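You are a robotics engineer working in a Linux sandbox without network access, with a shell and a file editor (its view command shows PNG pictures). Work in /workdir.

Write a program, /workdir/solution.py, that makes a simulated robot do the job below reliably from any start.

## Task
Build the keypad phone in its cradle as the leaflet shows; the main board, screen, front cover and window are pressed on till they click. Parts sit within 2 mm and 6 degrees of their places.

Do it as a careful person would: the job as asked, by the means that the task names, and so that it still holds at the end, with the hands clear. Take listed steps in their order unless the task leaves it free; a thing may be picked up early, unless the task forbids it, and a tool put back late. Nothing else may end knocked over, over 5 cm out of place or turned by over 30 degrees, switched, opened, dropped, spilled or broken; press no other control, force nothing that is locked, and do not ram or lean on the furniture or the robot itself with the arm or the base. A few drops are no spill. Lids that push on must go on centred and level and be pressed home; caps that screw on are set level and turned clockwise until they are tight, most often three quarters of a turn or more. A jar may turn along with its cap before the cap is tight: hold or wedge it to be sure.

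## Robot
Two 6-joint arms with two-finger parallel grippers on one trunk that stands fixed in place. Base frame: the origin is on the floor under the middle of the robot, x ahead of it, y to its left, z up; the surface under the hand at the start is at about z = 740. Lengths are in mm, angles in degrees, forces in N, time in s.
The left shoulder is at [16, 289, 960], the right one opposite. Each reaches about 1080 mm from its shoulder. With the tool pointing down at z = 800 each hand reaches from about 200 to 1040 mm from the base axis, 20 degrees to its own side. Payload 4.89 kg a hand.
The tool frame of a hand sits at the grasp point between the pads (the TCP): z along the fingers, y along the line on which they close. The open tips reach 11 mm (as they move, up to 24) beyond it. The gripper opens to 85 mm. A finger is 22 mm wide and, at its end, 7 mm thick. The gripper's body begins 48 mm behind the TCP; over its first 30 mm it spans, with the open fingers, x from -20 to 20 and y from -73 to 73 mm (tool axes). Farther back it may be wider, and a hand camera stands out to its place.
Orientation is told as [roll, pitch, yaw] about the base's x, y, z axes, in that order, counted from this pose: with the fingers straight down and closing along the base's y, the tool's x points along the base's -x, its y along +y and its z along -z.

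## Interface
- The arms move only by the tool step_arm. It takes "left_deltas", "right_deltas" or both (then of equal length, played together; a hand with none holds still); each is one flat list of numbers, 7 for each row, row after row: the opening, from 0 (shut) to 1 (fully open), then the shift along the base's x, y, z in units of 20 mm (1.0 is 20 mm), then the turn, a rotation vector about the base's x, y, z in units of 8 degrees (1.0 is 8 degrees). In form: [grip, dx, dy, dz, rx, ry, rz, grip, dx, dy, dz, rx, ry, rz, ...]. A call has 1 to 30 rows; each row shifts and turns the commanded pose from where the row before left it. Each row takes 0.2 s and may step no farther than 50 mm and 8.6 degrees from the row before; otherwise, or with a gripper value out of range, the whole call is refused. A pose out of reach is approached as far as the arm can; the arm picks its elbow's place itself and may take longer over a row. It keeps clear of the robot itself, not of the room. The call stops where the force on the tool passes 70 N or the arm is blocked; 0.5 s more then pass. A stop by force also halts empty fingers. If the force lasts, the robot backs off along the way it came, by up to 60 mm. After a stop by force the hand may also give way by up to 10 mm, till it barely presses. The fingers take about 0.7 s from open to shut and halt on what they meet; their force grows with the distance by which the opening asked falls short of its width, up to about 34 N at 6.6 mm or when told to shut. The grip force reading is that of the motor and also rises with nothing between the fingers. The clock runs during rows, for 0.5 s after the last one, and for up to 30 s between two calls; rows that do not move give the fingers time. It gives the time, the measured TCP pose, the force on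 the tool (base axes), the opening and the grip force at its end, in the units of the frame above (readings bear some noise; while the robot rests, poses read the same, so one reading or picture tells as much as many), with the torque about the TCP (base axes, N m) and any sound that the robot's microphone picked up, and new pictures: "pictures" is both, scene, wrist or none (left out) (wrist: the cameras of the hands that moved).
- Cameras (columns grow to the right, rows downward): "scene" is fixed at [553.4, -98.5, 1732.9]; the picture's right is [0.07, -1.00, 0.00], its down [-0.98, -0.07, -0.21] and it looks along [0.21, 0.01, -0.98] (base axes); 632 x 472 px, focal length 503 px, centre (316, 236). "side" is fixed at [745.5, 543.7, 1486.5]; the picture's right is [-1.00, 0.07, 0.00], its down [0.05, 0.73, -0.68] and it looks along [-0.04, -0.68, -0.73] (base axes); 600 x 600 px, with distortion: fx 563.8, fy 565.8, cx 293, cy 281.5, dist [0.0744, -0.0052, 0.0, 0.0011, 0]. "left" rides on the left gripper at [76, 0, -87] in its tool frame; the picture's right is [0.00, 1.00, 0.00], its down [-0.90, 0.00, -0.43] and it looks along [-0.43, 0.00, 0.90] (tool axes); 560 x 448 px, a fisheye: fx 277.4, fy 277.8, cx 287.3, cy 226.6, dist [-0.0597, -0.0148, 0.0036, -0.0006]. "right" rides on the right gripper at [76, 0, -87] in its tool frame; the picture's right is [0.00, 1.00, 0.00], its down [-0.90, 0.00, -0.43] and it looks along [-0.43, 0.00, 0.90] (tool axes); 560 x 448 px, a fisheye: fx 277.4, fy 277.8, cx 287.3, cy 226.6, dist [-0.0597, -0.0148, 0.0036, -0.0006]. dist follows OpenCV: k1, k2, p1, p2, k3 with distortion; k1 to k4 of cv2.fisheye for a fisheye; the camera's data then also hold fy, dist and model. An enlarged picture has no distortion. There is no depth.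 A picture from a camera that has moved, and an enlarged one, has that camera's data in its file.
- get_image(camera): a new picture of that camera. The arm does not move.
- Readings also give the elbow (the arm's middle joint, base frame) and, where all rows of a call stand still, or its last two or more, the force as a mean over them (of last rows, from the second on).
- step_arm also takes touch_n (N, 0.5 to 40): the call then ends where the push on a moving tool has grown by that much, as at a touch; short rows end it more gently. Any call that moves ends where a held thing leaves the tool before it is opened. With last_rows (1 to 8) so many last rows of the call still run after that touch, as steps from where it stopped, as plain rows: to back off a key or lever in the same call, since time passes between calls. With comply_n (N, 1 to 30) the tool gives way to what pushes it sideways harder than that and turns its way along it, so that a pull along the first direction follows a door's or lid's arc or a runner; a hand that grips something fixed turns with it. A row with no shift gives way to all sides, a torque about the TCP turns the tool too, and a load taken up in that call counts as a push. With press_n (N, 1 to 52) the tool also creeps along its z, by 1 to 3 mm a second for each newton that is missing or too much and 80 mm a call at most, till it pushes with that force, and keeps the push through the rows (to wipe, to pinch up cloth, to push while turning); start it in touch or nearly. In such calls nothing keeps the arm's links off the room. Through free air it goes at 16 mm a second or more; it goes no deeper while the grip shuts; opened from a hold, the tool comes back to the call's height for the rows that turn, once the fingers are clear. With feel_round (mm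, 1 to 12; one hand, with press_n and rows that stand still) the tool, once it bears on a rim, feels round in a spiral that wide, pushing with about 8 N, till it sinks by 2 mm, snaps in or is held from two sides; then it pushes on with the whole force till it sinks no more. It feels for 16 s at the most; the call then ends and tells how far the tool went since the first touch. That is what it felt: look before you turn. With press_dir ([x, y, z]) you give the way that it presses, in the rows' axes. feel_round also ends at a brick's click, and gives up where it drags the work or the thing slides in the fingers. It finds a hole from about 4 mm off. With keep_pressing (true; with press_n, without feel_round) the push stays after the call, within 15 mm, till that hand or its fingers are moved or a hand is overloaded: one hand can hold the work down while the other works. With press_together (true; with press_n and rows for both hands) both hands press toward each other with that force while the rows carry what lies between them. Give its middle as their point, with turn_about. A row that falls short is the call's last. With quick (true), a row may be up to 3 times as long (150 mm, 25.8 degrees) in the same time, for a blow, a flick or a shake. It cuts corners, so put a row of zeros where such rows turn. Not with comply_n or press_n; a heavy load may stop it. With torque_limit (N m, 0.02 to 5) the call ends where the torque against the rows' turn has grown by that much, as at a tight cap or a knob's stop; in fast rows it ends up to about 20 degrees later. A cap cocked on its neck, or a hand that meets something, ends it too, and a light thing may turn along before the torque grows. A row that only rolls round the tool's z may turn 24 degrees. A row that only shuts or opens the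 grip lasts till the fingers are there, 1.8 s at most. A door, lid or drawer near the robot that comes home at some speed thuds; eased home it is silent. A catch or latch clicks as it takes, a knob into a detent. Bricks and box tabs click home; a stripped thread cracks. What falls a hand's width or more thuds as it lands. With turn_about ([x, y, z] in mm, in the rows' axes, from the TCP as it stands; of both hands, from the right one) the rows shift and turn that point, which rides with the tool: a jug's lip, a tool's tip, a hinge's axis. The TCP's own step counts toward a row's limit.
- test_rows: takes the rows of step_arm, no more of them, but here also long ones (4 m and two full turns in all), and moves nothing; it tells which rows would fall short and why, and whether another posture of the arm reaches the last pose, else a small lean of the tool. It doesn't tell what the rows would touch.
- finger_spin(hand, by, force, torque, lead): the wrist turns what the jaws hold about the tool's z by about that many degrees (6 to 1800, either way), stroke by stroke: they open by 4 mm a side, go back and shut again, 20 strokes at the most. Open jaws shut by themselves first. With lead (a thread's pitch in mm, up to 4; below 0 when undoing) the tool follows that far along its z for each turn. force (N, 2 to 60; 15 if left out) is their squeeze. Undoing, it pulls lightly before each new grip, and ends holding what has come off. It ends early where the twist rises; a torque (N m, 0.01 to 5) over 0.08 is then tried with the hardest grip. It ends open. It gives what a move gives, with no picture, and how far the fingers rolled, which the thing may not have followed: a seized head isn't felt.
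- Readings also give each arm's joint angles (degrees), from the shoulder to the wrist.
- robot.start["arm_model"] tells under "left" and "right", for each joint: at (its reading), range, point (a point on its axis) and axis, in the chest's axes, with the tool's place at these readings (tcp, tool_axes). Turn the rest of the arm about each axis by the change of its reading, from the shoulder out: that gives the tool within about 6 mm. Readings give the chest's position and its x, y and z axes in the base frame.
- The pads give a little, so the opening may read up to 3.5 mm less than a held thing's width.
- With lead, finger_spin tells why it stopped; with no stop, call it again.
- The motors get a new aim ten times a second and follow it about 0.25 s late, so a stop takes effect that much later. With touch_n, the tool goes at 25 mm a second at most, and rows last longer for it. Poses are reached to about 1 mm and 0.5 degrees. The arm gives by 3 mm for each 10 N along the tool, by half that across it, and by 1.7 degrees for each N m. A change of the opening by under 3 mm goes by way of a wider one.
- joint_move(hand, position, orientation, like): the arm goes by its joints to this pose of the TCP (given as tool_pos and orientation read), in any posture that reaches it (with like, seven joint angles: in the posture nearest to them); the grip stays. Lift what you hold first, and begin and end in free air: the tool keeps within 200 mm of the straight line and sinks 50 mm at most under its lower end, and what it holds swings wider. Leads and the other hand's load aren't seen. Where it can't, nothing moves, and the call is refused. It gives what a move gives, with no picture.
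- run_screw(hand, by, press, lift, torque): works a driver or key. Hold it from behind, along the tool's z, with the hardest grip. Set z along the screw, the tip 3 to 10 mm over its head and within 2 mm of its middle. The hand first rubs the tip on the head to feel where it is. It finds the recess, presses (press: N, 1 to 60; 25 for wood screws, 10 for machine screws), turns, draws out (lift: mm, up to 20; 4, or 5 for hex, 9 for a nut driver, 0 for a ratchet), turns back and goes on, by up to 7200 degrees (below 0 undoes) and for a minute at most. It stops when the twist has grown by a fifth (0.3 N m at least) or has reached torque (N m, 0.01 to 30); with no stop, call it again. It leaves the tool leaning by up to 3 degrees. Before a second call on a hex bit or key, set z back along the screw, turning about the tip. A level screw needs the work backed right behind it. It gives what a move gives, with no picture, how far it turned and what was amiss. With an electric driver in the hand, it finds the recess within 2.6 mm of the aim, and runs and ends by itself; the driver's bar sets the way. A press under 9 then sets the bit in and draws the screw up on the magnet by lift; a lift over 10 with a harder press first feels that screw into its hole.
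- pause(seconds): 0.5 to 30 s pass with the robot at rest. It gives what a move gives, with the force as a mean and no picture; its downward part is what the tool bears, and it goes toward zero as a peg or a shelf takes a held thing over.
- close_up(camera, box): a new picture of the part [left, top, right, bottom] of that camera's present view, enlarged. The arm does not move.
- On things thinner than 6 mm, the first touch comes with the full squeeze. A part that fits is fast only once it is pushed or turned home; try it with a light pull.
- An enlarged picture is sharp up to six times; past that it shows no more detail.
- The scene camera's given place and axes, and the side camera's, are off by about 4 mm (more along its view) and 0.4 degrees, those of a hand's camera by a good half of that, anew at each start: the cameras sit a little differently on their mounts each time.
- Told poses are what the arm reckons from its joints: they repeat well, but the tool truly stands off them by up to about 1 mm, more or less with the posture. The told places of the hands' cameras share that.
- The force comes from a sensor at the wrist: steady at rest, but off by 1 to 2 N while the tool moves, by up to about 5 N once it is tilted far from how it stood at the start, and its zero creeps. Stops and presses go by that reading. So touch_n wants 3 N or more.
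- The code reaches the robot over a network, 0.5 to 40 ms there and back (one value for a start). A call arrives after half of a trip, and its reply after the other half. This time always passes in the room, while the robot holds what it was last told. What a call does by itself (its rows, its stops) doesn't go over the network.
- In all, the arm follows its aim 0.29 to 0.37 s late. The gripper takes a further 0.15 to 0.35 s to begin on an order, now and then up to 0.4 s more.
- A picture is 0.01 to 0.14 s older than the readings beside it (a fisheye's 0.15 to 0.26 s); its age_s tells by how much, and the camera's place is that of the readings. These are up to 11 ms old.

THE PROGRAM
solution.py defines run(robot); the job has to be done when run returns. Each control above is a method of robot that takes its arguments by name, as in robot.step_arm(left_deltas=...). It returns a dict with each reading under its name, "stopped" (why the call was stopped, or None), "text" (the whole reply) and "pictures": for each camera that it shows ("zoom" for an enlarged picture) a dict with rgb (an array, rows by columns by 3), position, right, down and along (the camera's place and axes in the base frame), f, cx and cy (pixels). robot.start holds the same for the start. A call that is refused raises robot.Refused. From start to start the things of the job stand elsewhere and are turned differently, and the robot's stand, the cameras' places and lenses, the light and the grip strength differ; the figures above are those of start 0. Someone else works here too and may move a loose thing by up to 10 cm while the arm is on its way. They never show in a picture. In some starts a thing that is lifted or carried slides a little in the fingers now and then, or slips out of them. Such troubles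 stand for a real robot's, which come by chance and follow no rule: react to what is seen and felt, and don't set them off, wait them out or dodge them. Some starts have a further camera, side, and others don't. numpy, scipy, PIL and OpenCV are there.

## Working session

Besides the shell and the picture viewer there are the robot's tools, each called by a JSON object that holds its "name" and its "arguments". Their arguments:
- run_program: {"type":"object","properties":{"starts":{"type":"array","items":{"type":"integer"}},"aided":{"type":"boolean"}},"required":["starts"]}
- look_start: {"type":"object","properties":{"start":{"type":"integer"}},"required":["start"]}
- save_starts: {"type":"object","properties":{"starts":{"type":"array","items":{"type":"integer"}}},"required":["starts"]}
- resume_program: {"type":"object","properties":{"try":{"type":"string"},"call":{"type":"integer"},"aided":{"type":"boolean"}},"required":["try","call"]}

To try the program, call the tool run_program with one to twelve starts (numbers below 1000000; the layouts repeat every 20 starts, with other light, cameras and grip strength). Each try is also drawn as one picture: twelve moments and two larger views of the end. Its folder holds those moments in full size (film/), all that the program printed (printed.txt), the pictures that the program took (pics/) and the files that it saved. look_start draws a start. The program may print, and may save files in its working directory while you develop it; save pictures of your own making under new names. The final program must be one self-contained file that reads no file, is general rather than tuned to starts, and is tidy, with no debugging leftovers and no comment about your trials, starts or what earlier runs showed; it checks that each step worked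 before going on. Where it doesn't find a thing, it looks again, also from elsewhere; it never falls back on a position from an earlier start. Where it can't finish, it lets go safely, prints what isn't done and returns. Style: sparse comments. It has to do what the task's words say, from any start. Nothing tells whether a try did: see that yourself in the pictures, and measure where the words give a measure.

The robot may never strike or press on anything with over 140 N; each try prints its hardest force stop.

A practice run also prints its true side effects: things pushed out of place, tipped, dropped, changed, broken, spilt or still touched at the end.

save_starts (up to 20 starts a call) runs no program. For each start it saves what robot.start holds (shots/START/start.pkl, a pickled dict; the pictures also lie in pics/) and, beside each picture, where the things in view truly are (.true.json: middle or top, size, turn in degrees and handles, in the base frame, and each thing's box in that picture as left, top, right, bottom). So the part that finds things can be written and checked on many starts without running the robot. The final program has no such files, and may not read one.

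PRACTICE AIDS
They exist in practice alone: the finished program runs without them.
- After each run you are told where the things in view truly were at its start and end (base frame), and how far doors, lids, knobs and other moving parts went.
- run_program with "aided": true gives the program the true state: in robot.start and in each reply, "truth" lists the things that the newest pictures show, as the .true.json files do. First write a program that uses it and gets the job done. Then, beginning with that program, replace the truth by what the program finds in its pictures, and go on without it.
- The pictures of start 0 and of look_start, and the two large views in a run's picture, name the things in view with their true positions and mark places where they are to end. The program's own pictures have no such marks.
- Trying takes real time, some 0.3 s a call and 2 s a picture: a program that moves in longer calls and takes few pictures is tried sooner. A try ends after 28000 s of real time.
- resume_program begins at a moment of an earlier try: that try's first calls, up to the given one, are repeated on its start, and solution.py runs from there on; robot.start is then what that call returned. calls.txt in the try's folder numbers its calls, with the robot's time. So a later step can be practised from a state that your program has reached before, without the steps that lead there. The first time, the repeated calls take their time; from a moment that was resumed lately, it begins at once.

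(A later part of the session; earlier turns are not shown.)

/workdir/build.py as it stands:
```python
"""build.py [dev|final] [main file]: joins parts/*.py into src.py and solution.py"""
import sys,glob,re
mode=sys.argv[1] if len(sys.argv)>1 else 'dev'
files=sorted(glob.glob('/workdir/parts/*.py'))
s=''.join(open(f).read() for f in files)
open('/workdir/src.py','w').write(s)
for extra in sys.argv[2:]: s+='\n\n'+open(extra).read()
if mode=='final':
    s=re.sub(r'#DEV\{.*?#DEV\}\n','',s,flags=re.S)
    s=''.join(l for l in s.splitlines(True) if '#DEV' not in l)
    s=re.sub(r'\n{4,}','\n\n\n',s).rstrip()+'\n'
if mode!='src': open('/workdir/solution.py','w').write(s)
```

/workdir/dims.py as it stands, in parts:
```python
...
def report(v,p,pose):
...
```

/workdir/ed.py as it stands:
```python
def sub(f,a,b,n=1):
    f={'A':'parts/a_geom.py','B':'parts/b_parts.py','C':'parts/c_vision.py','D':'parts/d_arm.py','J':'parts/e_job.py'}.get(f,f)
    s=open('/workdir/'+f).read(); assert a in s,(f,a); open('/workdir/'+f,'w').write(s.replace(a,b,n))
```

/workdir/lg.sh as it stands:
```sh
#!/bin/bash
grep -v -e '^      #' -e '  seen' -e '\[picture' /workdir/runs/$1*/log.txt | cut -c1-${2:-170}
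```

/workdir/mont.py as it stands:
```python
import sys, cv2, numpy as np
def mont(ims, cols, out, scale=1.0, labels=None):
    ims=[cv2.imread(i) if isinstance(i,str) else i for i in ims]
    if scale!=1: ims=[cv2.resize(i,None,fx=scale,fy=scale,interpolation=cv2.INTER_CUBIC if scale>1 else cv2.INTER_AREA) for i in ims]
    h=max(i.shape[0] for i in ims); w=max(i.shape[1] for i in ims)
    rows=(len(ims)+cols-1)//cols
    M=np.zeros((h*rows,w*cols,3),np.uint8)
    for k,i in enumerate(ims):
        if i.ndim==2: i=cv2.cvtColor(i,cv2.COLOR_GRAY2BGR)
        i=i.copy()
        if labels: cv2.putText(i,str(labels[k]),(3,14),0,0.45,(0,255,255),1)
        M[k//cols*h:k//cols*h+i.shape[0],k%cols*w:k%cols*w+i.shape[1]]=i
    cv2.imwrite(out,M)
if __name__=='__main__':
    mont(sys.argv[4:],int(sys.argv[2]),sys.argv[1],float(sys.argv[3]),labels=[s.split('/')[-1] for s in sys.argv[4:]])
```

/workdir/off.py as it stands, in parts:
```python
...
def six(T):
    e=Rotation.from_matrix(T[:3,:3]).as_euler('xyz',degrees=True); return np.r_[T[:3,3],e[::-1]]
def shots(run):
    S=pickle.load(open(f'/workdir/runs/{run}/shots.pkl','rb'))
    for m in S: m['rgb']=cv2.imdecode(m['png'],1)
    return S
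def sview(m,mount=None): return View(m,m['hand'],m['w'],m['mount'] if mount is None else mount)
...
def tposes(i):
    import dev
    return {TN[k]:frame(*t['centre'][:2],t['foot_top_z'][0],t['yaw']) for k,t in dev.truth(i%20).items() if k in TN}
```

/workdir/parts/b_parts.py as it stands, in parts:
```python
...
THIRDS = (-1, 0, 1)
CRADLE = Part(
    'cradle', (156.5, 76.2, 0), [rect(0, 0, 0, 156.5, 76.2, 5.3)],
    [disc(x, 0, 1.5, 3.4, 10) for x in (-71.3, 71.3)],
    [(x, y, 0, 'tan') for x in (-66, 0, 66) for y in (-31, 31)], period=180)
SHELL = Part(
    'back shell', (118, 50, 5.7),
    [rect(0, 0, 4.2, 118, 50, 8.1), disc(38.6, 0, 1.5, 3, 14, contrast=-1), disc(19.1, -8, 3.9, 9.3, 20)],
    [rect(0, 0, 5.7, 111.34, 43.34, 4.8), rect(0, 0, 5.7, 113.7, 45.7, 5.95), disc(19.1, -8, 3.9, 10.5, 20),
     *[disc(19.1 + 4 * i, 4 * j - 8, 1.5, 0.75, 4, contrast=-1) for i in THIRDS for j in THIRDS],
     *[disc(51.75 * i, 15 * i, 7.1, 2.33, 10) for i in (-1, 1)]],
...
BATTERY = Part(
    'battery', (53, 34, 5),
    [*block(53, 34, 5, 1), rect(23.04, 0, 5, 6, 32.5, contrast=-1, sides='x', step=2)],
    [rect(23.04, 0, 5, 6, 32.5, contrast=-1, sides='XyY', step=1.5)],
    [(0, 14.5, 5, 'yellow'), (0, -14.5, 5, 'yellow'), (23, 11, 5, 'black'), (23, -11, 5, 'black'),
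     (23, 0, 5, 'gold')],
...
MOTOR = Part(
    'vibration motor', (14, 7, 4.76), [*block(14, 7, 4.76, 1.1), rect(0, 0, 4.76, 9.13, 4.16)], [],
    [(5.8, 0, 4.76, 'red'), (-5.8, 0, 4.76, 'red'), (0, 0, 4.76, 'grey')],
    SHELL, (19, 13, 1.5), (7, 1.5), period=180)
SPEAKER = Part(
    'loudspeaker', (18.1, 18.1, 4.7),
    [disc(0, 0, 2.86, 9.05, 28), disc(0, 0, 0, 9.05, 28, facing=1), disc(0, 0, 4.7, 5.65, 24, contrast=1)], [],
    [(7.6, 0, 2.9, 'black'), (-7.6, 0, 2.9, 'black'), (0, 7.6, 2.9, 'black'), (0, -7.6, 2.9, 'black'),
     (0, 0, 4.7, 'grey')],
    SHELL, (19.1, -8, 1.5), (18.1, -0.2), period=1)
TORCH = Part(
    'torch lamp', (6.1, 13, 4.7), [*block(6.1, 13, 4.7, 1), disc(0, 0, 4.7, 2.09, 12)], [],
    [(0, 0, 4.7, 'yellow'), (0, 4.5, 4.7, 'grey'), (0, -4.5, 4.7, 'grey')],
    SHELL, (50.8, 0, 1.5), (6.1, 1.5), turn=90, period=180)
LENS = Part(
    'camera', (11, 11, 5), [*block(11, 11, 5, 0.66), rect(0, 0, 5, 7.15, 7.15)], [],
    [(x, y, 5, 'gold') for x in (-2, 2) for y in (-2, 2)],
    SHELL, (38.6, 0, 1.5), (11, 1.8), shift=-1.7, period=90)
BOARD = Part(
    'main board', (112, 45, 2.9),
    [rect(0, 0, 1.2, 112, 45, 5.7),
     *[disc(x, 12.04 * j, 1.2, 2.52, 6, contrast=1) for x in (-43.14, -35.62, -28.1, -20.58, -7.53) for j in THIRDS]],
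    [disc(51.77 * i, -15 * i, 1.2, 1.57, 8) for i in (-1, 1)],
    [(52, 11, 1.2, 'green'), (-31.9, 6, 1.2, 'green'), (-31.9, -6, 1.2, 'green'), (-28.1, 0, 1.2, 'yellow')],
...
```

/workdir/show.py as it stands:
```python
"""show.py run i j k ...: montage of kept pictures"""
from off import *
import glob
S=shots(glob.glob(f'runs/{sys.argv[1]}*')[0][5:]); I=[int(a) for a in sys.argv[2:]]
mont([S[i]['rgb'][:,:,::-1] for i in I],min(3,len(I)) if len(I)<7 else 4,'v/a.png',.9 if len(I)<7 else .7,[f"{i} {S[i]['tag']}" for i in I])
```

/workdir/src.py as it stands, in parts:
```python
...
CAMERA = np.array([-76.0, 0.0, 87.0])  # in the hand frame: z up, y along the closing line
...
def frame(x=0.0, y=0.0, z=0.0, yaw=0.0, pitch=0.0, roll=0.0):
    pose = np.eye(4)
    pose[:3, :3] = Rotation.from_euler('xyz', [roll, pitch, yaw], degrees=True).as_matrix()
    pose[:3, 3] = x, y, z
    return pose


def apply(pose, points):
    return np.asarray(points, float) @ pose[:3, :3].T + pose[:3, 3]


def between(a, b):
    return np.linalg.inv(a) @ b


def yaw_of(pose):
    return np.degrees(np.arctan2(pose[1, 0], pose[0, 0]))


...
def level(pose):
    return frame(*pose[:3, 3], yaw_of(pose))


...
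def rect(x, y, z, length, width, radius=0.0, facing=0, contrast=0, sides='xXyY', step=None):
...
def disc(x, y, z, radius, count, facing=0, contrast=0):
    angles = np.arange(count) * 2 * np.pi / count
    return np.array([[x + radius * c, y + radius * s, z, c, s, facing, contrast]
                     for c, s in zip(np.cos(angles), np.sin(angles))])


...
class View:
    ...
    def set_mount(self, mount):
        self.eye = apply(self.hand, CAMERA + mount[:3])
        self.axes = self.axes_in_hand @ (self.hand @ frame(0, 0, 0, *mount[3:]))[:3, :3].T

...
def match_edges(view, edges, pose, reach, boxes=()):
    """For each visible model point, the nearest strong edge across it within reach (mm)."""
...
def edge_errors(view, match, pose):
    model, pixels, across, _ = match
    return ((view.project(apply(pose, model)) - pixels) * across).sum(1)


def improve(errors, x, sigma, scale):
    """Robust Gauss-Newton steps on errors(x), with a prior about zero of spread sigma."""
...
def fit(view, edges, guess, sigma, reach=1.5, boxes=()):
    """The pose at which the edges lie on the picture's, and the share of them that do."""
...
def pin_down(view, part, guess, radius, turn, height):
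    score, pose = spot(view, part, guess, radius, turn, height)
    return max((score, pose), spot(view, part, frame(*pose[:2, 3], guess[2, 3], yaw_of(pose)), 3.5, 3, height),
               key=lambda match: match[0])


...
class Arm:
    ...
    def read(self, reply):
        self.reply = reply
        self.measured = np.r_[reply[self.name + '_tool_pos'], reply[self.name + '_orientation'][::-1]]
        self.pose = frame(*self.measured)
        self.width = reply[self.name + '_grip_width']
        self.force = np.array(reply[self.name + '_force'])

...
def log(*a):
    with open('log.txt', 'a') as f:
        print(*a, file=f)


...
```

```bash
cd /workdir && ./lg.sh 022 | grep -v -e locate -e seek -e felt; tail -12 runs/022*/log.txt | cut -c1-220; n=$(grep -c '\[picture' runs/022*/log.txt); python3 show.py 022 $((n-4)) $((n-2)) $((n-1))
```

```text
CAL left cradle mount [ 1.65 -1.23 -0.97 -0.   -0.08 -0.26] pose [690.54   9.76 751.81 -89.85   0.07   0.02] median 0.071
CAL right cradle mount [ 0.5  -2.46 -0.47 -0.    0.18  0.05] pose [690.03   9.6  751.02 -89.95  -0.06   0.03] median 0.068
PART back shell
  open fingers 0.47 [  0.06   0.52 -22.08  -0.4 ] [ -0.12   0.54 -22.08  -0.21]
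  in hand 0.8 [ 0.24 -0.18  0.    0.13 -1.11 -0.67] w 50.0 9.8
  in hand 0.78 [ 0.29 -0.08  0.    0.14 -1.1  -0.52] w 50.0 8.9
  phone: cradle 1.0 [ 0.18  0.08  0.   -0.01  0.   -0.  ]
  correction [ 0.8  -0.12 -0.   -0.49  1.28  0.44]
  DOWN back shell True [ 0.22 -0.29  0.2   0.09 -0.28 -0.24] tips 1.36 F [-0.3 -0.2  0.5]
  TAP back shell 0.08
  phone: cradle 1.0 [-0.15 -0.28  0.   -0.06 -0.   -0.  ]
  INSPECT back shell 0.81 0.83 [ 0.03 -0.    0.08  0.04 -1.06 -0.5 ]
PART battery
  open fingers 0.9 [   0.21    0.26  -24.98 -179.92] [   0.85    0.7   -24.98 -179.85]
  in hand 0.91 [ 0.06  0.06  0.    0.21 -0.38 -0.54] w 34.0 9.3
  in hand 0.8 [-0.01  0.08  0.    0.28 -0.35 -0.56] w 34.0 9.0
  phone: cradle 1.0 [-0.49  0.31  0.   -0.03 -0.    0.  ]
  phone: back shell 0.65 [-0.09 -0.05  0.   -0.05 -0.   -0.  ]
  correction [ 0.59 -0.28  0.02 -0.48  0.58  0.53]
  DOWN battery True [ 0.16 -0.75  2.47 -0.03  0.08 -0.16] tips 2.0 F [-0.3  0.1  1.1]
  TAP battery 0.27
  phone: cradle 1.0 [-0.16  0.11  0.   -0.06  0.    0.  ]
  phone: back shell 0.69 [ 0.19 -0.04  0.   -0.03 -0.   -0.  ]
  INSPECT battery 0.91 0.86 [-0.79 -0.37  0.01  0.1   0.71  0.1 ]
PART vibration motor
  open fingers 0.98 [  0.46  -0.08 -25.84   0.06] [  0.93   0.11 -25.85   0.06]
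  in hand 0.91 [ 0.07  0.22  0.    0.    0.02 -0.03] w 6.8 28.2
  in hand 0.97 [-0.01  0.3   0.   -0.02  0.05 -0.04] w 6.8 28.1
  phone: cradle 1.0 [-0.1  -0.08  0.   -0.04  0.   -0.  ]
  phone: back shell 0.58 [-0.03 -0.12  0.    0.04  0.   -0.  ]
  correction [-0.17 -0.54 -0.16  0.02 -0.17  0.16]
  DOWN vibration motor True [ 0.1  -0.33  1.95 -0.02  0.17 -0.16] tips 1.74 F [-0.2 -0.2  0.3]
  TAP vibration motor 0.46
  phone: cradle 1.0 [-0.01 -0.05  0.01 -0.04 -0.   -0.  ]
  phone: back shell 0.7 [ 0.27  0.59  0.    0.07 -0.   -0.  ]
  INSPECT vibration motor 1.0 0.97 [ 0.1   0.14  0.    0.08 -0.01 -0.  ]
PART loudspeaker
  open fingers 0.98 [  0.1   -0.04 -23.78  -0.19] [  0.49  -0.21 -23.78  -0.19]
  in hand 1.0 [ 0.21  0.13  0.   -0.   -0.25  0.05] w 18.1 7.6
  in hand 0.91 [ 0.15  0.13  0.    0.   -0.21  0.05] w 18.1 7.4
  phone: cradle 1.0 [ 0.04  0.   -0.   -0.05  0.   -0.  ]
  phone: back shell 0.74 [-0.62  0.2   0.    0.08  0.    0.  ]
  correction [-0.85  0.09  0.28  0.03  0.38 -0.13]
  DOWN loudspeaker True [ 0.1  -0.14  4.82 -0.03  0.12  0.13] tips -0.35 F [-0.4  0.   0.7]
  TAP loudspeaker 0.43
  phone: cradle 1.0 [-0.42 -0.12  0.   -0.05 -0.    0.  ]
  phone: back shell 0.64 [-0.03 -0.35  0.   -0.16  0.    0.  ]
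  INSPECT loudspeaker 0.79 0.82 [ 0.54 -0.14  0.01 -0.   -0.12  0.  ]
PART torch lamp
  open fingers 0.98 [ -0.04  -0.06 -25.79 -89.99] [  0.58  -0.39 -25.79 -90.02]
  in hand 0.67 [ 0.59  0.11  0.    0.01 -0.02 -0.02] w 5.9 30.5
  in hand 0.88 [ 0.57  0.21  0.    0.    0.05 -0.04] w 5.9 30.9
  phone: cradle 0.95 [ 0.03  0.11  0.    0.08 -0.    0.  ]
  phone: back shell 0.74 [ 0.2   0.14  0.   -0.06  0.    0.  ]
  correction [-0.23 -0.06 -0.06  0.24  0.13  0.31]
  DOWN torch lamp True [-0.44 -0.26  2.56 -0.24  0.19  0.03] tips 1.69 F [-0.5  0.4  0.8]
  TAP torch lamp 0.36
  phone: cradle 0.78 [-0.41 -0.68 -0.    0.1   0.   -0.01]
  phone: back shell 0.94 [ 0.59 -0.19  0.    0.09 -0.    0.  ]
  INSPECT torch lamp 0.93 0.9 [-0.12  0.26  0.    0.03 -0.    0.01]
PART camera
  open fingers 0.84 [  1.52  -0.25 -26.08  -0.03] [  2.16   0.1  -26.07   0.25]
  in hand 0.83 [ 0.05  0.12 -0.   -0.01  0.12 -0.01] w 10.8 16.2
  in hand 0.9 [ 0.06  0.16 -0.   -0.01  0.14 -0.02] w 10.8 15.5
  phone: cradle 1.0 [ 0.46 -0.2   0.   -0.    0.    0.  ]
  phone: back shell 0.44 [-0.12  0.14  0.   -0.1  -0.    0.  ]
  correction [ 0.15  0.01 -0.16  0.15 -0.07  0.04]
  DOWN camera True [-0.07  0.21  3.46 -0.15  0.07  0.06] tips 1.92 F [0.1 0.2 0.5]
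  TAP camera 0.04
  phone: cradle 1.0 [-0.06 -0.32  0.   -0.01  0.   -0.  ]
  phone: back shell 0.59 [ 0.28  0.16  0.    0.18 -0.   -0.  ]
  INSPECT camera 1.0 0.96 [-0.27 -0.15 -0.    0.03  0.04 -0.  ]
PART main board
  open fingers 0.82 [  0.04  -0.   -19.69 179.81] [  0.45   0.07 -19.69 179.87]
  in hand 0.81 [-0.09  0.07  0.01  0.26 -0.62 -0.8 ] w 45.1 9.4
  felt -1.06 pose [552.34 266.53 750.71 -97.09  -0.     0.  ] 0.88
      #221 l t=400.6 n=6 at [552.2 266.7 777.2  83.1   0.   -0.1] err [-0.1  0.2 -0.1  0.1  0.  -0.1] F [-0.3 -0.4  0.6] o=54.0 w=55.1 g=0.0   
      #222 l t=402.2 n=5 at [552.3 266.5 770.6  83.1   0.   -0.1] err [-0.  -0.   0.2  0.1  0.  -0.1] F [0.1 0.4 0. ] o=54.0 w=55.1 g=0.1 {'touch_n': 3.0}  
      #223 l t=404.2 n=7 at [552.3 266.5 770.4  83.1   0.   -0.1] err [-0.  -0.   0.   0.2  0.  -0.1] F [0. 0. 0.] o=54.0 w=55.1 g=0.0   
    [picture 61 locate main board box [219, 138, 362, 357] f 638.3]
  open fingers 0.82 [  0.04  -0.   -19.69 179.81] [  0.45   0.07 -19.69 179.87]
      #225 l t=405.8 n=3 at [552.4 266.5 770.4  82.6   0.   -0.1] err [ 0.1 -0.   0.  -0.3  0.  -0.1] F [ 0.2  0.2 -0.2] o=41.5 w=45.1 g=9.4   
    [picture 62 locate main board box [213, 134, 366, 359] f 616.9]
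  in hand 0.81 [-0.09  0.07  0.01  0.26 -0.62 -0.8 ] w 45.1 9.4
      #227 l t=407.5 n=5 at [552.4 266.5 782.2  82.6   0.   -0.1] err [ 0.1 -0.  -0.2 -0.3  0.  -0.1] F [-0.4  0.3 -0.6] o=41.5 w=45.1 g=8.5   
      #228 l t=408.7 n=11 at [573.6 226.6 806.5  84.    0.   -0.3] err [-117.4  218.    19.9   -6.3    0.    -0.3] F [ 0.   0.7 -0.7] o=41.5 w=41.6 g=0.0  stopped in row 4 (left hand): the held thing left the tool; the c
      #229 l t=412.9 n=18 at [430.7 469.8 979.7   0.2  -0.2   0.5] err [ 0.6 -0.5 -0.3  0.2 -0.2  0.5] F [ 0.  -0.4 -0.5] o=85.0 w=85.3 g=0.0   
```

View /workdir/v/a.png

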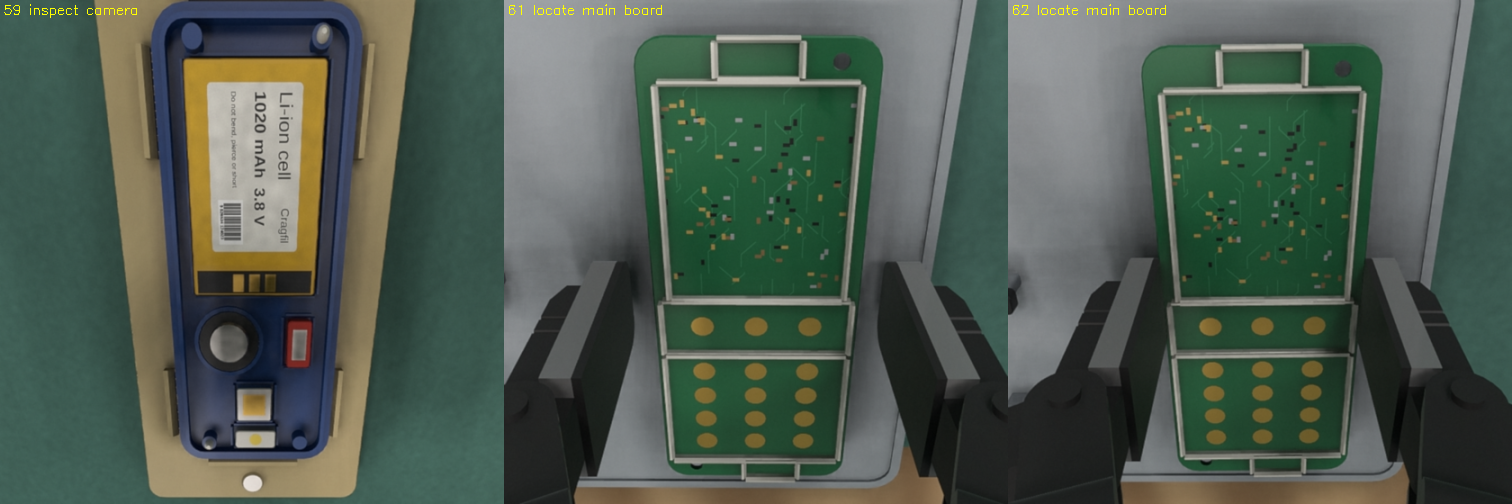

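```bash
cd /workdir && cat > bundle.py <<'E'
from off import *
from scipy.optimize import least_squares
import glob
S=shots(glob.glob(f'runs/{sys.argv[1]}*')[0][5:]); arm=sys.argv[2]; g=frame(*map(float,sys.argv[3:6]),-90)
M=[m['mount'] for m in S if m['arm']==arm][-1]
V=[];Ms=[]
for i,m in enumerate(S):
    if m['arm']!=arm or not any(k in m['tag'] for k in ('cradle','place','inspect')) or m['f']>700: continue
    v=sview(m,M); p,sh=fit(v,CRADLE.edges,g,(3,3,3,3,2,2),2); p,sh=fit(v,CRADLE.edges,p,(3,3,3,3,2,2),.6)
    mt=match_edges(v,CRADLE.outline,p,.4); e=edge_errors(v,mt,p)
    if sh>.9 and np.median(abs(e))<.06: v.f0=v.focal; v.c0=v.centre.copy(); V.append(v); Ms.append(mt); v.i=i
print(len(V))
def res(x,per=False):
    out=[]
    for v,m in zip(V,Ms):
        v.set_mount(x[6:12]); v.focal=v.f0*(1+x[14]/100)
        out.append(edge_errors(v,(m[0]*(1+x[12]/100,1+x[13]/100,1),*m[1:]),g@frame(*x[:6])))
    return out if per else np.concatenate(out)
for name,free in (('base',[]),('size',[12,13]),('f',[14]),('size+f',[12,13,14])):
    sig=np.array([9,9,.002,5,.05,.05,4,4,4,.002,.5,.5,1e-4,1e-4,1e-4]); sig[free]=3
    r=least_squares(lambda x:np.r_[res(x)/.2,x/sig],np.zeros(15),loss='soft_l1')
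    print(name,r.x,np.median(abs(res(r.x))).round(3))
    print('   ',np.array([np.median(abs(e)) for e in res(r.x,True)]))
E
python3 bundle.py 022 left 690.54 9.76 751.81; python3 - <<'E'
from off import *
S=shots('022_start3')
for i in (9,10,30,31,32): print({k:v for k,v in S[i].items() if k not in('png','rgb','hand','mount')}, six(S[i]['hand']))
E
```

```text
19
base [-0.1  -0.04  0.    0.11  0.09  0.11  1.28 -1.79 -1.27 -0.   -0.21  0.02 -0.    0.    0.  ] 0.112
    [0.12 0.1  0.09 0.08 0.04 0.17 0.1  0.16 0.09 0.31 0.08 0.05 0.18 0.07 0.08 0.12 0.77 0.16 0.13]
size [-0.12 -0.01  0.    0.11  0.06  0.02  1.47 -1.7  -1.34 -0.   -0.17 -0.01 -0.17  0.02  0.  ] 0.114
    [0.12 0.08 0.08 0.05 0.05 0.17 0.07 0.15 0.1  0.28 0.06 0.07 0.17 0.1  0.06 0.15 0.75 0.13 0.13]
f [-0.13 -0.    0.    0.11  0.07  0.05  0.32 -1.79  0.14 -0.   -0.35  0.02 -0.    0.    1.32] 0.107
    [0.11 0.08 0.07 0.06 0.07 0.11 0.12 0.12 0.08 0.25 0.06 0.06 0.19 0.06 0.05 0.13 0.68 0.16 0.14]
size+f [-0.13  0.    0.    0.11  0.06  0.02  0.52 -1.74 -0.07 -0.   -0.31  0.01 -0.07  0.01  1.15] 0.106
    [0.11 0.08 0.06 0.05 0.07 0.11 0.1  0.12 0.07 0.25 0.07 0.07 0.19 0.06 0.05 0.14 0.68 0.14 0.14]
{'position': array([693.4,  67.4, 885.2]), 'right': array([1., 0., 0.]), 'down': array([-0.  , -0.9 ,  0.43]), 'along': array([ 0.  , -0.43, -0.9 ]), 'f': 478.4, 'cx': 282.9, 'cy': 371.4, 'age_s': 0.217, 'w': 60.5, 'arm': 'left', 'tag': 'locate cradle', 'box': [201, 55, 371, 326]} [692.4  -8.3 797.9 -90.    0.    0. ]
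{'position': array([693.5, -24.6, 893.3]), 'right': array([-1.,  0., -0.]), 'down': array([-0.  ,  0.9 ,  0.43]), 'along': array([ 0.  ,  0.43, -0.9 ]), 'f': 366.5, 'cx': 280.6, 'cy': 441.9, 'age_s': 0.24, 'w': 60.5, 'arm': 'left', 'tag': 'locate cradle', 'box': [187, 7, 387, 308]} [692.5  51.6 806.3  89.9  -0.2   0. ]
{'position': array([692. , -46. , 873.3]), 'right': array([-1.  , -0.01, -0.  ]), 'down': array([-0.01,  0.9 ,  0.43]), 'along': array([-0.  ,  0.43, -0.9 ]), 'f': 442.7, 'cx': 272.4, 'cy': 368.1, 'age_s': 0.243, 'w': 34.0, 'arm': 'left', 'tag': 'place battery', 'box': [201, 48, 380, 334]} [690.8  30.5 786.4  90.3  -0.3   0. ]
{'position': array([690.7, -19.7, 892.8]), 'right': array([-1.  ,  0.  , -0.01]), 'down': array([-0.  ,  0.9 ,  0.43]), 'along': array([ 0.01,  0.43, -0.9 ]), 'f': 424.2, 'cx': 278.1, 'cy': 466.0, 'age_s': 0.223, 'w': 85.3, 'arm': 'left', 'tag': 'inspect battery', 'box': [210, 13, 366, 285]} [690.1  56.3 805.7  89.8   0.   -0.3]
{'position': array([522. , 256.7, 985.7]), 'right': array([ 0.,  1., -0.]), 'down': array([ 0.9 , -0.  ,  0.43]), 'along': array([ 0.43, -0.  , -0.9 ]), 'f': 663.6, 'cx': 277.6, 'cy': 317.5, 'age_s': 0.229, 'w': 85.3, 'arm': 'left', 'tag': 'seek vibration motor', 'box': [185, 118, 391, 310]} [596.2 256.8 898.3   0.    0.1   0. ]
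```

```bash
cd /workdir && python3 - <<'E'
from off import *
S=shots('022_start3')
np.set_printoptions(precision=4)
print(S[30]['right'],S[30]['down'],S[30]['along'],S[30]['position'])
np.set_printoptions(precision=2)
for i,m in enumerate(S):
    if m['arm']=='left' and i>7:
        A=np.array([m['right'],m['down'],m['along']])@m['hand'][:3,:3]
        print(i,m['tag'][:12],apply(np.linalg.inv(m['hand']),m['position'])-CAMERA, np.degrees([A[0,0],A[0,2],A[2,0]-.4306]),end=' | ' if i%2 else '\n')
E
```

```text
[-1.     -0.006  -0.0007] [-0.0058  0.9006  0.4345] [-0.002   0.4345 -0.9007] [692.  -46.  873.3]
8 locate cradl [0.4 1.2 0.1] [-0.02  0.09 -0.02]
9 locate cradl [0.3 1.  0.3] [-0.01  0.08 -0.02] | 10 locate cradl [ 0.11 -1.13  0.27] [-0.05 -0.1  -0.07]
11 locate cradl [ 0.21 -1.23 -0.03] [-0.06 -0.09 -0.07] | 12 locate cradl [ 1.6  -0.32  0.3 ] [-0.08 -0.02  0.02]
13 locate cradl [ 1.5  -0.49  0.5 ] [-0.01 -0.02  0.02] | 20 locate back  [1.53 0.42 0.14] [-0.06 -0.    0.06]
21 locate back  [1.54 0.44 0.47] [-0.05 -0.01 -0.01] | 22 locate back  [1.48 0.52 0.47] [-0.05 -0.03 -0.02]
23 place back s [0.66 1.31 0.33] [-0.06  0.   -0.  ] | 24 place back s [0.66 1.21 0.33] [-0.07  0.01 -0.  ]
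25 inspect back [0.51 1.18 0.27] [ 0.    0.07 -0.03] | 26 locate batte [ 0.23 -0.89 -0.1 ] [ 0.02 -0.08  0.01]
27 locate batte [ 0.13 -1.06 -0.  ] [ 0.02 -0.01 -0.  ] | 28 locate batte [ 0.13 -1.06 -0.  ] [ 0.03 -0.   -0.02]
29 place batter [-0.05 -0.8   0.3 ] [-0.04 -0.03 -0.05] | 30 place batter [-0.05 -0.8   0.3 ] [-0.04 -0.04 -0.05]
31 inspect batt [ 0.   -1.32  0.09] [-0.06 -0.02 -0.07] | 32 seek vibrati [ 1.65 -0.1   0.27] [ 0.03 -0.03 -0.01]
33 locate vibra [ 0.47  1.19 -0.1 ] [-0.06  0.02  0.05] | 34 locate vibra [0.38 1.31 0.3 ] [0.03 0.03 0.05]
35 locate vibra [0.37 1.18 0.3 ] [-0.07  0.03  0.05] | 36 place vibrat [0.5  0.98 0.04] [-0.06  0.08 -0.01]
37 place vibrat [0.6  0.88 0.04] [-0.06  0.08 -0.01] | 38 inspect vibr [0.15 0.98 0.23] [-0.04  0.07  0.02]
39 seek loudspe [ 1.4  -0.5   0.06] [-0.05 -0.02  0.01] | 40 locate louds [0.58 1.13 0.5 ] [ 0.04  0.03 -0.03]
41 locate louds [0.43 1.56 0.3 ] [ 0.01  0.03 -0.03] | 42 locate louds [0.43 1.56 0.3 ] [ 0.01  0.03 -0.03]
43 place loudsp [0.76 1.02 0.43] [ 0.03  0.07 -0.03] | 44 place loudsp [0.76 1.02 0.53] [ 0.03  0.07 -0.03]
45 inspect loud [0.8  1.1  0.51] [ 0.01  0.04 -0.03] | 46 seek torch l [ 1.56 -0.6   0.19] [-0.04  0.01  0.01]
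47 locate torch [ 1.28 -0.08  0.23] [ 0.02 -0.01  0.07] | 48 locate torch [ 1.4  -0.16  0.03] [ 0.01 -0.03  0.06]
49 locate torch [ 1.4  -0.16 -0.07] [ 0.01 -0.03  0.06] | 50 place torch  [ 1.5  -0.14  0.26] [-0.04 -0.02 -0.01]
51 place torch  [ 1.5  -0.14  0.26] [-0.03 -0.02 -0.01] | 52 inspect torc [ 1.4  -0.46  0.4 ] [0.01 0.01 0.01]
53 seek camera [1.4  0.14 0.3 ] [-0.    0.01  0.02] | 54 locate camer [ 0.58  1.49 -0.03] [ 0.03  0.06 -0.  ]
55 locate camer [0.36 1.15 0.21] [0.03 0.06 0.01] | 56 locate camer [0.36 1.16 0.11] [0.03 0.06 0.01]
57 place camera [0.5  1.27 0.2 ] [0.02 0.07 0.01] | 58 place camera [0.5  1.27 0.2 ] [0.02 0.07 0.02]
59 inspect came [0.8  1.31 0.1 ] [0.02 0.05 0.  ] | 60 locate main  [ 0.17 -1.16  0.01] [-0.06 -0.02 -0.06]
61 locate main  [ 0.27 -1.16  0.1 ] [-0.05 -0.08 -0.05] | 62 locate main  [ 0.29 -1.11  0.1 ] [-0.06 -0.07 -0.05]
```

```bash
cd /workdir && cat >> bundle.py <<'E'
print('per-view free fits')
sig=np.array([9,9,.002,5,.05,.05,4,4,4,.002,.5,.5,1e-4,1e-4,1e-4])
x=least_squares(lambda x:np.r_[res(x)/.2,x/sig],np.zeros(15),loss='soft_l1').x; res(x)
for v in V:
    m=S[v.i]; p,sh=fit(v,CRADLE.outline,g@frame(*x[:6]),(3,3,3,3,.001,.001),1.2)
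    d=p[:3,3]-(g@frame(*x[:6]))[:3,3]; q=m['position']-apply(m['hand'],CAMERA+(0.27,0,0))
    print(v.i,m['tag'][:14].ljust(14),six(m['hand'])[[2,3]].round(0),'cradle off',d,round(yaw_of(p),2),'told cam - hand',q)
E
python3 bundle.py 022 left 690.54 9.76 751.81 | tail -19; grep -B3 -A1 'picture 52 ' runs/022*/log.txt | cut -c1-150
```

```text
8 locate cradle  [806. -90.] cradle off [-0.1  -0.13  0.3 ] -89.87 told cam - hand [ 1.2  -0.13  0.1 ]
9 locate cradle  [798. -90.] cradle off [ 0.16 -0.18 -0.24] -89.87 told cam - hand [ 1.   -0.03  0.3 ]
10 locate cradle  [806.  90.] cradle off [ 0.1  -0.03  0.05] -89.92 told cam - hand [ 1.13 -0.17  0.26]
11 locate cradle  [798.  90.] cradle off [ 0.   -0.1   0.19] -89.89 told cam - hand [ 1.23 -0.07 -0.04]
12 locate cradle  [806.   0.] cradle off [-0.03 -0.    0.09] -89.86 told cam - hand [ 1.33 -0.32  0.3 ]
13 locate cradle  [798.   0.] cradle off [-0.12  0.24 -0.15] -89.87 told cam - hand [ 1.23 -0.48  0.5 ]
23 place back she [782. -89.] cradle off [ 0.09 -0.    0.3 ] -89.85 told cam - hand [ 1.31 -0.38  0.33]
24 place back she [782. -89.] cradle off [ 0.11 -0.17  0.19] -89.86 told cam - hand [ 1.21 -0.38  0.33]
25 inspect back s [806. -90.] cradle off [-0.11  0.04  0.03] -89.91 told cam - hand [ 1.18 -0.23  0.27]
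30 place battery  [786.  90.] cradle off [0.27 0.36 0.1 ] -89.88 told cam - hand [ 0.8  -0.32  0.3 ]
31 inspect batter [806.  90.] cradle off [-0.04  0.21  0.19] -89.89 told cam - hand [ 1.32 -0.27  0.1 ]
37 place vibratio [787. -90.] cradle off [0.06 0.02 0.04] -89.87 told cam - hand [ 0.88 -0.33  0.04]
38 inspect vibrat [806. -90.] cradle off [ 0.16 -0.21  0.07] -89.91 told cam - hand [0.98 0.12 0.23]
44 place loudspea [785. -90.] cradle off [ 0.09 -0.09 -0.12] -89.89 told cam - hand [ 1.02 -0.48  0.53]
45 inspect loudsp [806. -90.] cradle off [0.04 0.23 0.08] -89.89 told cam - hand [ 1.11 -0.53  0.5 ]
51 place torch la [787.  -0.] cradle off [-0.02 -0.01  0.34] -89.86 told cam - hand [ 1.23 -0.14  0.27]
52 inspect torch  [806.   0.] cradle off [-0.57  0.33 -0.65] -89.83 told cam - hand [ 1.13 -0.45  0.4 ]
58 place camera   [788. -90.] cradle off [-0.11 -0.19  0.25] -89.9 told cam - hand [ 1.27 -0.23  0.2 ]
59 inspect camera [806. -90.] cradle off [-0.13  0.06 -0.  ] -89.89 told cam - hand [ 1.32 -0.53  0.1 ]
      #186 l t=341.9 n=4 at [691.3 -41.1 790.5  -0.1   0.3  -0.2] err [ 0.1 -0.1  0.2 -0.1  0.2 -0.2] F [-0.2  0.7 -0.7] o=0.0 w=0.0 g=25.9   
  TAP torch lamp 0.36
      #187 l t=343.4 n=5 at [716.  -40.5 805.9   0.3   0.    0.1] err [ 0.   0.4 -0.1  0.3  0.   0.1] F [-0.1  0.3 -0.2] o=85.0 w=85.3 g=0.0   
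    [picture 52 inspect torch lamp box [232, 122, 457, 260] f 558.8]
  phone: cradle 0.78 [-0.41 -0.68 -0.    0.1   0.   -0.01]
```

```bash
cd /workdir && cat > bundle2.py <<'E'
from off import *
from scipy.optimize import least_squares
import glob
run=glob.glob(f'runs/{sys.argv[1]}*')[0][5:]; S=shots(run); arm=sys.argv[2]; g=frame(*map(float,sys.argv[3:6]),-90)
T=tposes(int(run.split('start')[1]))
M=[m['mount'] for m in S if m['arm']==arm][-1]
V=[];O=[g]
class W(View):
    k=0;fy=1
    def project(self,points):
        v=(points-self.eye)@self.axes.T; u=v[...,:2]/v[...,2:]
        return self.centre+self.focal*u*(1+self.k*(u**2).sum(-1,keepdims=True))*(1,self.fy)
def add(i,edges,o,p):
    m=S[i]; v=W(m,m['hand'],m['w'],M); v.f0=v.focal; v.i=i
    p,sh=fit(v,edges,p,(3,3,1,3,.5,.5),1.5); p,sh=fit(v,edges,p,(3,3,1,3,.5,.5),.6)
    v.m=match_edges(v,edges,p,.35); v.o=o; V.append(v); return p
for i,m in enumerate(S):
    if m['arm']==arm and any(k in m['tag'] for k in ('cradle','place','inspect')) and 400<m['f']<700 and i!=52: add(i,CRADLE.outline,0,g)
for p in (BATTERY,MOTOR,SPEAKER,TORCH,LENS,BOARD):
    I=[i for i,m in enumerate(S) if m['tag']=='locate '+p.name]
    q=pin_down(sview(S[I[0]]),p,T[p],8,5,.01)[1]; O.append(level(q)); O[-1][2,3]=751
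    for i in I[:2]: add(i,p.edges,len(O)-1,q)
n0=11; no=len(O)*6
def res(x,per=False):
    out=[]
    for j,v in enumerate(V):
        v.set_mount(x[:6]); v.eye=v.eye+x[n0+no+3*j:n0+no+3*j+3]; v.focal=v.f0*(1+x[6]/100); v.k=x[7]/100; v.fy=1+x[8]/100
        s=(1+x[9]/100,1+x[10]/100,1) if v.o==0 else 1
        out.append(edge_errors(v,(v.m[0]*s,*v.m[1:]),O[v.o]@frame(*x[n0+6*v.o:n0+6*v.o+6])))
    return out if per else np.concatenate(out)
for name,free in (('base',[]),('size',[9,10]),('f',[6]),('k',[7]),('all',[6,7,8,9,10])):
    sig=np.r_[4,4,4,.002,.5,.5,[1e-4]*5,np.tile([9,9,.12,5,.03,.03],len(O)),[.12]*(3*len(V))]; sig[free]=3
    r=least_squares(lambda x:np.r_[res(x)/.15,x/sig],np.zeros(len(sig)),loss='soft_l1',max_nfev=12)
    print(name,r.x[:n0],round(r.cost,1),np.median(abs(res(r.x))).round(3),'z',r.x[n0+2:n0+no:6], 'cradle',r.x[n0:n0+6])
E
time python3 bundle2.py 022 left 690.54 9.76 751.81
```

```text
base [ 1.05 -0.76 -1.21 -0.02 -0.26 -0.39  0.   -0.    0.   -0.    0.  ] 315.7 0.04 z [0.14 0.2  0.07 0.08 0.1  0.04 0.41] cradle [-0.16  0.    0.14  0.09  0.01  0.01]
size [ 1.5  -1.65 -1.8  -0.01 -0.15 -0.04 -0.   -0.   -0.   -0.3  -0.21] 256.8 0.029 z [-0.17  0.01  0.08 -0.01 -0.01 -0.13  0.07] cradle [-0.15  0.01 -0.17  0.12  0.01  0.02]
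f [ 0.58 -0.99 -0.59  0.02 -0.31 -0.31  0.84  0.    0.    0.   -0.  ] 283.5 0.036 z [-0.14  0.14  0.06  0.06  0.07 -0.    0.24] cradle [-0.16  0.02 -0.14  0.14  0.01  0.  ]
k [ 1.04 -0.75 -1.2  -0.03 -0.26 -0.39  0.    0.04  0.   -0.    0.  ] 319.8 0.041 z [0.14 0.2  0.07 0.09 0.1  0.04 0.4 ] cradle [-0.16  0.    0.14  0.09  0.01  0.01]
all [ 0.38 -0.97 -0.63 -0.09 -0.39 -0.27  0.82 -0.04  0.2  -0.1  -0.  ] 295.7 0.032 z [-0.08  0.13  0.06  0.05  0.05 -0.03  0.22] cradle [-0.15  0.03 -0.08  0.03  0.01 -0.  ]
real	0m18.245s
user	0m23.504s
sys	0m0.156s
```

```bash
cd /workdir && python3 - <<'E'
from ed import sub
sub('B',"(156.5, 76.2, 0), [rect(0, 0, 0, 156.5, 76.2, 5.3)]","(156, 76, 0), [rect(0, 0, 0, 156, 76, 5.2)]")
sub('bundle2.py',"""    r=least_squares(lambda x:np.r_[res(x)/.15,x/sig],np.zeros(len(sig)),loss='soft_l1',max_nfev=12)
""","""    class r: x=improve(lambda x:res(x)*2,improve(lambda x:res(x)*2,np.zeros(len(sig)),sig,1.),sig,.2); cost=np.log(1+(res(x)/.1)**2).sum()
""")
E
python3 build.py src; python3 bundle2.py 022 left 690.54 9.76 751.81; python3 - <<'E'
from off import *
from dims import report
S=shots('022_start3'); M=np.array([1.5,-1.2,-1.8,0,-.15,-.2])
for i in (25,31,38,45,59):
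    v=sview(S[i],M); g=frame(690.4,9.7,751.75,-89.9)
    c,sh=fit(v,CRADLE.outline,g,(2,2,2,2,.01,.01),1.5); c2,sh2=fit(v,CRADLE.detail[0],c,(2,2,.001,.001,.01,.01),1.5); c3,sh3=fit(v,CRADLE.detail[1],c,(2,2,.001,.001,.01,.01),1.5)
    p,s2=fit(v,SHELL.edges,c,(1,1,.001,1,.001,.001),.8); q,s3=fit(v,SHELL.edges,p,(1,1,1,1,1,1),.8)
    print(i,six(c)[:4],'screws',six(between(c,c2))[:2],six(between(c,c3))[:2],'shell',round(s2,2),six(between(c,p))[:4],round(s3,2),six(between(c,q)))
    if i in(25,31): print(report(v,SHELL,p)[:260])
E
```

```text
base [ 1.44 -1.47 -1.74 -0.   -0.19 -0.11  0.   -0.   -0.   -0.    0.  ] 578.7 0.026 z [-0.06 -0.02  0.07 -0.    0.03 -0.02  0.01] cradle [-0.16  0.01 -0.06  0.12  0.01  0.02]
size [ 1.45 -1.47 -1.71 -0.   -0.18 -0.11  0.   -0.    0.    0.03  0.06] 577.4 0.026 z [-0.1  -0.01  0.07  0.    0.04 -0.02  0.02] cradle [-0.16  0.01 -0.1   0.12  0.01  0.02]
f [ 1.29 -1.47 -1.53 -0.   -0.21 -0.11  0.2  -0.    0.   -0.    0.  ] 578.0 0.026 z [-0.07 -0.02  0.07 -0.    0.03 -0.02  0.01] cradle [-0.16  0.01 -0.07  0.12  0.01  0.02]
k [ 1.46 -1.47 -1.77 -0.   -0.19 -0.11  0.   -0.1   0.    0.   -0.  ] 576.9 0.026 z [-0.05 -0.03  0.07 -0.    0.03 -0.02  0.01] cradle [-0.16  0.01 -0.05  0.12  0.01  0.02]
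all [ 0.85 -1.48 -1.32 -0.   -0.33 -0.1   0.42 -0.15  0.14  0.07  0.08] 576.2 0.027 z [-0.09  0.    0.06 -0.    0.02 -0.03  0.05] cradle [-0.16  0.01 -0.09  0.12  0.01  0.01]
25 [690.43  10.05 751.58 -89.91] screws [0.24 0.04] [-0.14  0.06] shell 0.93 [ 0.22  0.12  0.   -0.16] 0.93 [ 0.14  0.12  0.47 -0.17  0.06 -0.01]
x-59.0@4.2:+0.12 x+59.0@4.2:+0.40 y-25.0@4.2:+0.11 y+25.0@4.2:+0.12 x-55.7@5.7:+0.05 x+55.7@5.7:+0.24 y-21.7@5.7:+0.10 y+21.7@5.7:+0.07 x-56.9@5.7:+0.06 x+56.9@5.7:-0.99 y-22.9@5.7:+0.03 y+22.9@5.7:+0.03 x+15.8@1.5:+0.01 y-11.2@1.5:-0.19 x+14.3@1.5:-0.24 y-12.
31 [690.48  10.03 751.79 -89.9 ] screws [ 0.23 -0.07] [-0.25 -0.02] shell 0.91 [ 0.18 -0.12  0.    0.05] 0.95 [ 0.16 -0.13  0.54  0.05 -0.19 -0.19]
x-59.0@4.2:+0.26 x+59.0@4.2:+0.26 y-25.0@4.2:+0.17 y+25.0@4.2:+0.17 x-55.7@5.7:+0.08 x+55.7@5.7:+0.11 y-21.7@5.7:+0.08 y+21.7@5.7:+0.10 x-56.9@5.7:-0.88 x+56.9@5.7:+0.16 y-22.9@5.7:+0.05 y+22.9@5.7:+0.05 x+15.8@1.5:-0.18 y-11.2@1.5:-0.18 x+14.3@1.5:-0.05 y-12.
38 [690.73   9.78 751.72 -89.89] screws [0.18 0.04] [-0.19  0.02] shell 0.89 [-0.11  0.49  0.   -0.02] 0.91 [-0.14  0.53  0.43 -0.01 -0.05 -0.17]
45 [690.55  10.22 751.64 -89.89] screws [0.23 0.08] [-0.16  0.04] shell 0.8 [-0.03  0.12  0.   -0.11] 0.84 [-0.01  0.08  0.47 -0.12 -0.03 -0.04]
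59 [690.4    9.97 751.62 -89.89] screws [0. 0.] [-0.19  0.05] shell 0.77 [0.22 0.53 0.   0.  ] 0.81 [ 0.28  0.52  0.46  0.01 -0.1  -0.16]
```

```bash
cd /workdir && sed -i 's/(-71.3, 71.3)/(-71.1, 71.1)/' parts/b_parts.py && python3 build.py src && cat > shelldims.py <<'E'
from off import *
M=np.array([1.44,-1.47,-1.74,0,-.19,-.11])
def model(x):
    return [rect(0,0,4.2+x[0],118+x[1],50+x[2],8.1), rect(0,0,5.7+x[3],111.34+x[4],43.34+x[5],4.8), rect(0,0,5.7+x[3],113.7+x[6],45.7+x[7],5.95),
      disc(38.6+x[8],0,1.5,3+x[9],14,contrast=-1), disc(19.1+x[10],-8+x[11],3.9+x[12],9.3+x[13],20), disc(19.1+x[10],-8+x[11],3.9+x[12],10.5+x[14],20),
      *[disc(19.1+x[10]+4*i,4*j-8+x[11],1.5,.75+x[15],4,contrast=-1) for i in THIRDS for j in THIRDS],
      *[disc((51.75+x[16])*i,(15+x[17])*i,7.1+x[18],2.33+x[19],10) for i in(-1,1)]]
V=[]
for run,I in (('022_start3',(20,21,25,31,38,45,52,59)),('021_start3',(16,19,23,28,33)),('017_start3',(16,19))):
    S=shots(run)
    for i in I:
        v=sview(S[i],M)
        if 'locate' in S[i]['tag']: p=pin_down(v,SHELL,frame(584.4,42.4,740,-38.5),8,4,.01)[1]
        else:
            c,_=fit(v,CRADLE.edges,frame(690.4,9.7,751.75,-89.9),(2,2,2,2,.01,.01),1.5); p=c
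        v.p=fit(v,SHELL.edges,p,(1,1,.001,1,.001,.001),.8)[0]; V.append(v)
x=np.zeros(20+4*len(V)); sig=np.r_[[1.]*20,np.tile([1,1,.08,1],len(V))]
for it in range(3):
    E=np.concatenate(model(x)); 
    for j,v in enumerate(V):
        v.m=match_edges(v,E,v.p@frame(*x[20+4*j:24+4*j]),.4); v.idx=[np.abs(E[:,:3]-q).sum(1).argmin() for q in v.m[0]]
    def res(x):
        E=np.concatenate(model(x))
        if len(E)!=len(SHELL.edges): print('len')
        return np.concatenate([edge_errors(v,(E[v.idx,:3],*v.m[1:]),v.p@frame(*x[20+4*j:24+4*j])) for j,v in enumerate(V)])
    x=improve(res,x,sig,.1); print(x[:20],np.median(abs(res(x))).round(3))
print(x[22::4])
E
python3 shelldims.py 2>&1 | uniq | tail
```

```text
len
Traceback (most recent call last):
  File "/workdir/shelldims.py", line 26, in <module>
    x=improve(res,x,sig,.1); print(x[:20],np.median(abs(res(x))).round(3))
  File "/workdir/src.py", line 310, in improve
    r = errors(x)
  File "/workdir/shelldims.py", line 25, in res
    return np.concatenate([edge_errors(v,(E[v.idx,:3],*v.m[1:]),v.p@frame(*x[20+4*j:24+4*j])) for j,v in enumerate(V)])
                                          ~^^^^^^^^^^
IndexError: index 332 is out of bounds for axis 0 with size 332
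```

```bash
cd /workdir && python3 - <<'E'
s=open('shelldims.py').read()
s=s.replace("def model(x):\n","def R(z,l,w,r,l0,w0):\n    e=rect(0,0,z,l0,w0,r); e[:,0]+=np.sign(e[:,0])*(l-l0)/2*(abs(e[:,3])>.01); e[:,1]+=np.sign(e[:,1])*(w-w0)/2*(abs(e[:,4])>.01); return e\ndef model(x):\n")
s=s.replace("rect(0,0,4.2+x[0],118+x[1],50+x[2],8.1), rect(0,0,5.7+x[3],111.34+x[4],43.34+x[5],4.8), rect(0,0,5.7+x[3],113.7+x[6],45.7+x[7],5.95)","R(4.2+x[0],118+x[1],50+x[2],8.1,118,50), R(5.7+x[3],111.34+x[4],43.34+x[5],4.8,111.34,43.34), R(5.7+x[3],113.7+x[6],45.7+x[7],5.95,113.7,45.7)")
open('shelldims.py','w').write(s)
E
python3 shelldims.py 2>&1 | uniq | tail
```

```text
[-0.03  0.42  0.25 -0.04  0.3   0.15  0.27  0.11  0.07 -0.03 -0.   -0.04  0.02  0.04  0.03 -0.13  0.32  0.1  -0.33  0.02] 0.039
[-0.05  0.45  0.26 -0.03  0.31  0.15  0.29  0.1   0.07 -0.03 -0.01 -0.04  0.04  0.04  0.03 -0.13  0.41  0.13 -0.43  0.02] 0.034
[-0.06  0.46  0.27 -0.04  0.31  0.16  0.29  0.11  0.06 -0.03 -0.01 -0.04  0.04  0.04  0.03 -0.13  0.45  0.13 -0.47  0.02] 0.034
[-0.14 -0.01  0.02  0.03  0.03  0.02  0.03  0.03  0.   -0.    0.01  0.01 -0.02  0.02  0.01]
```

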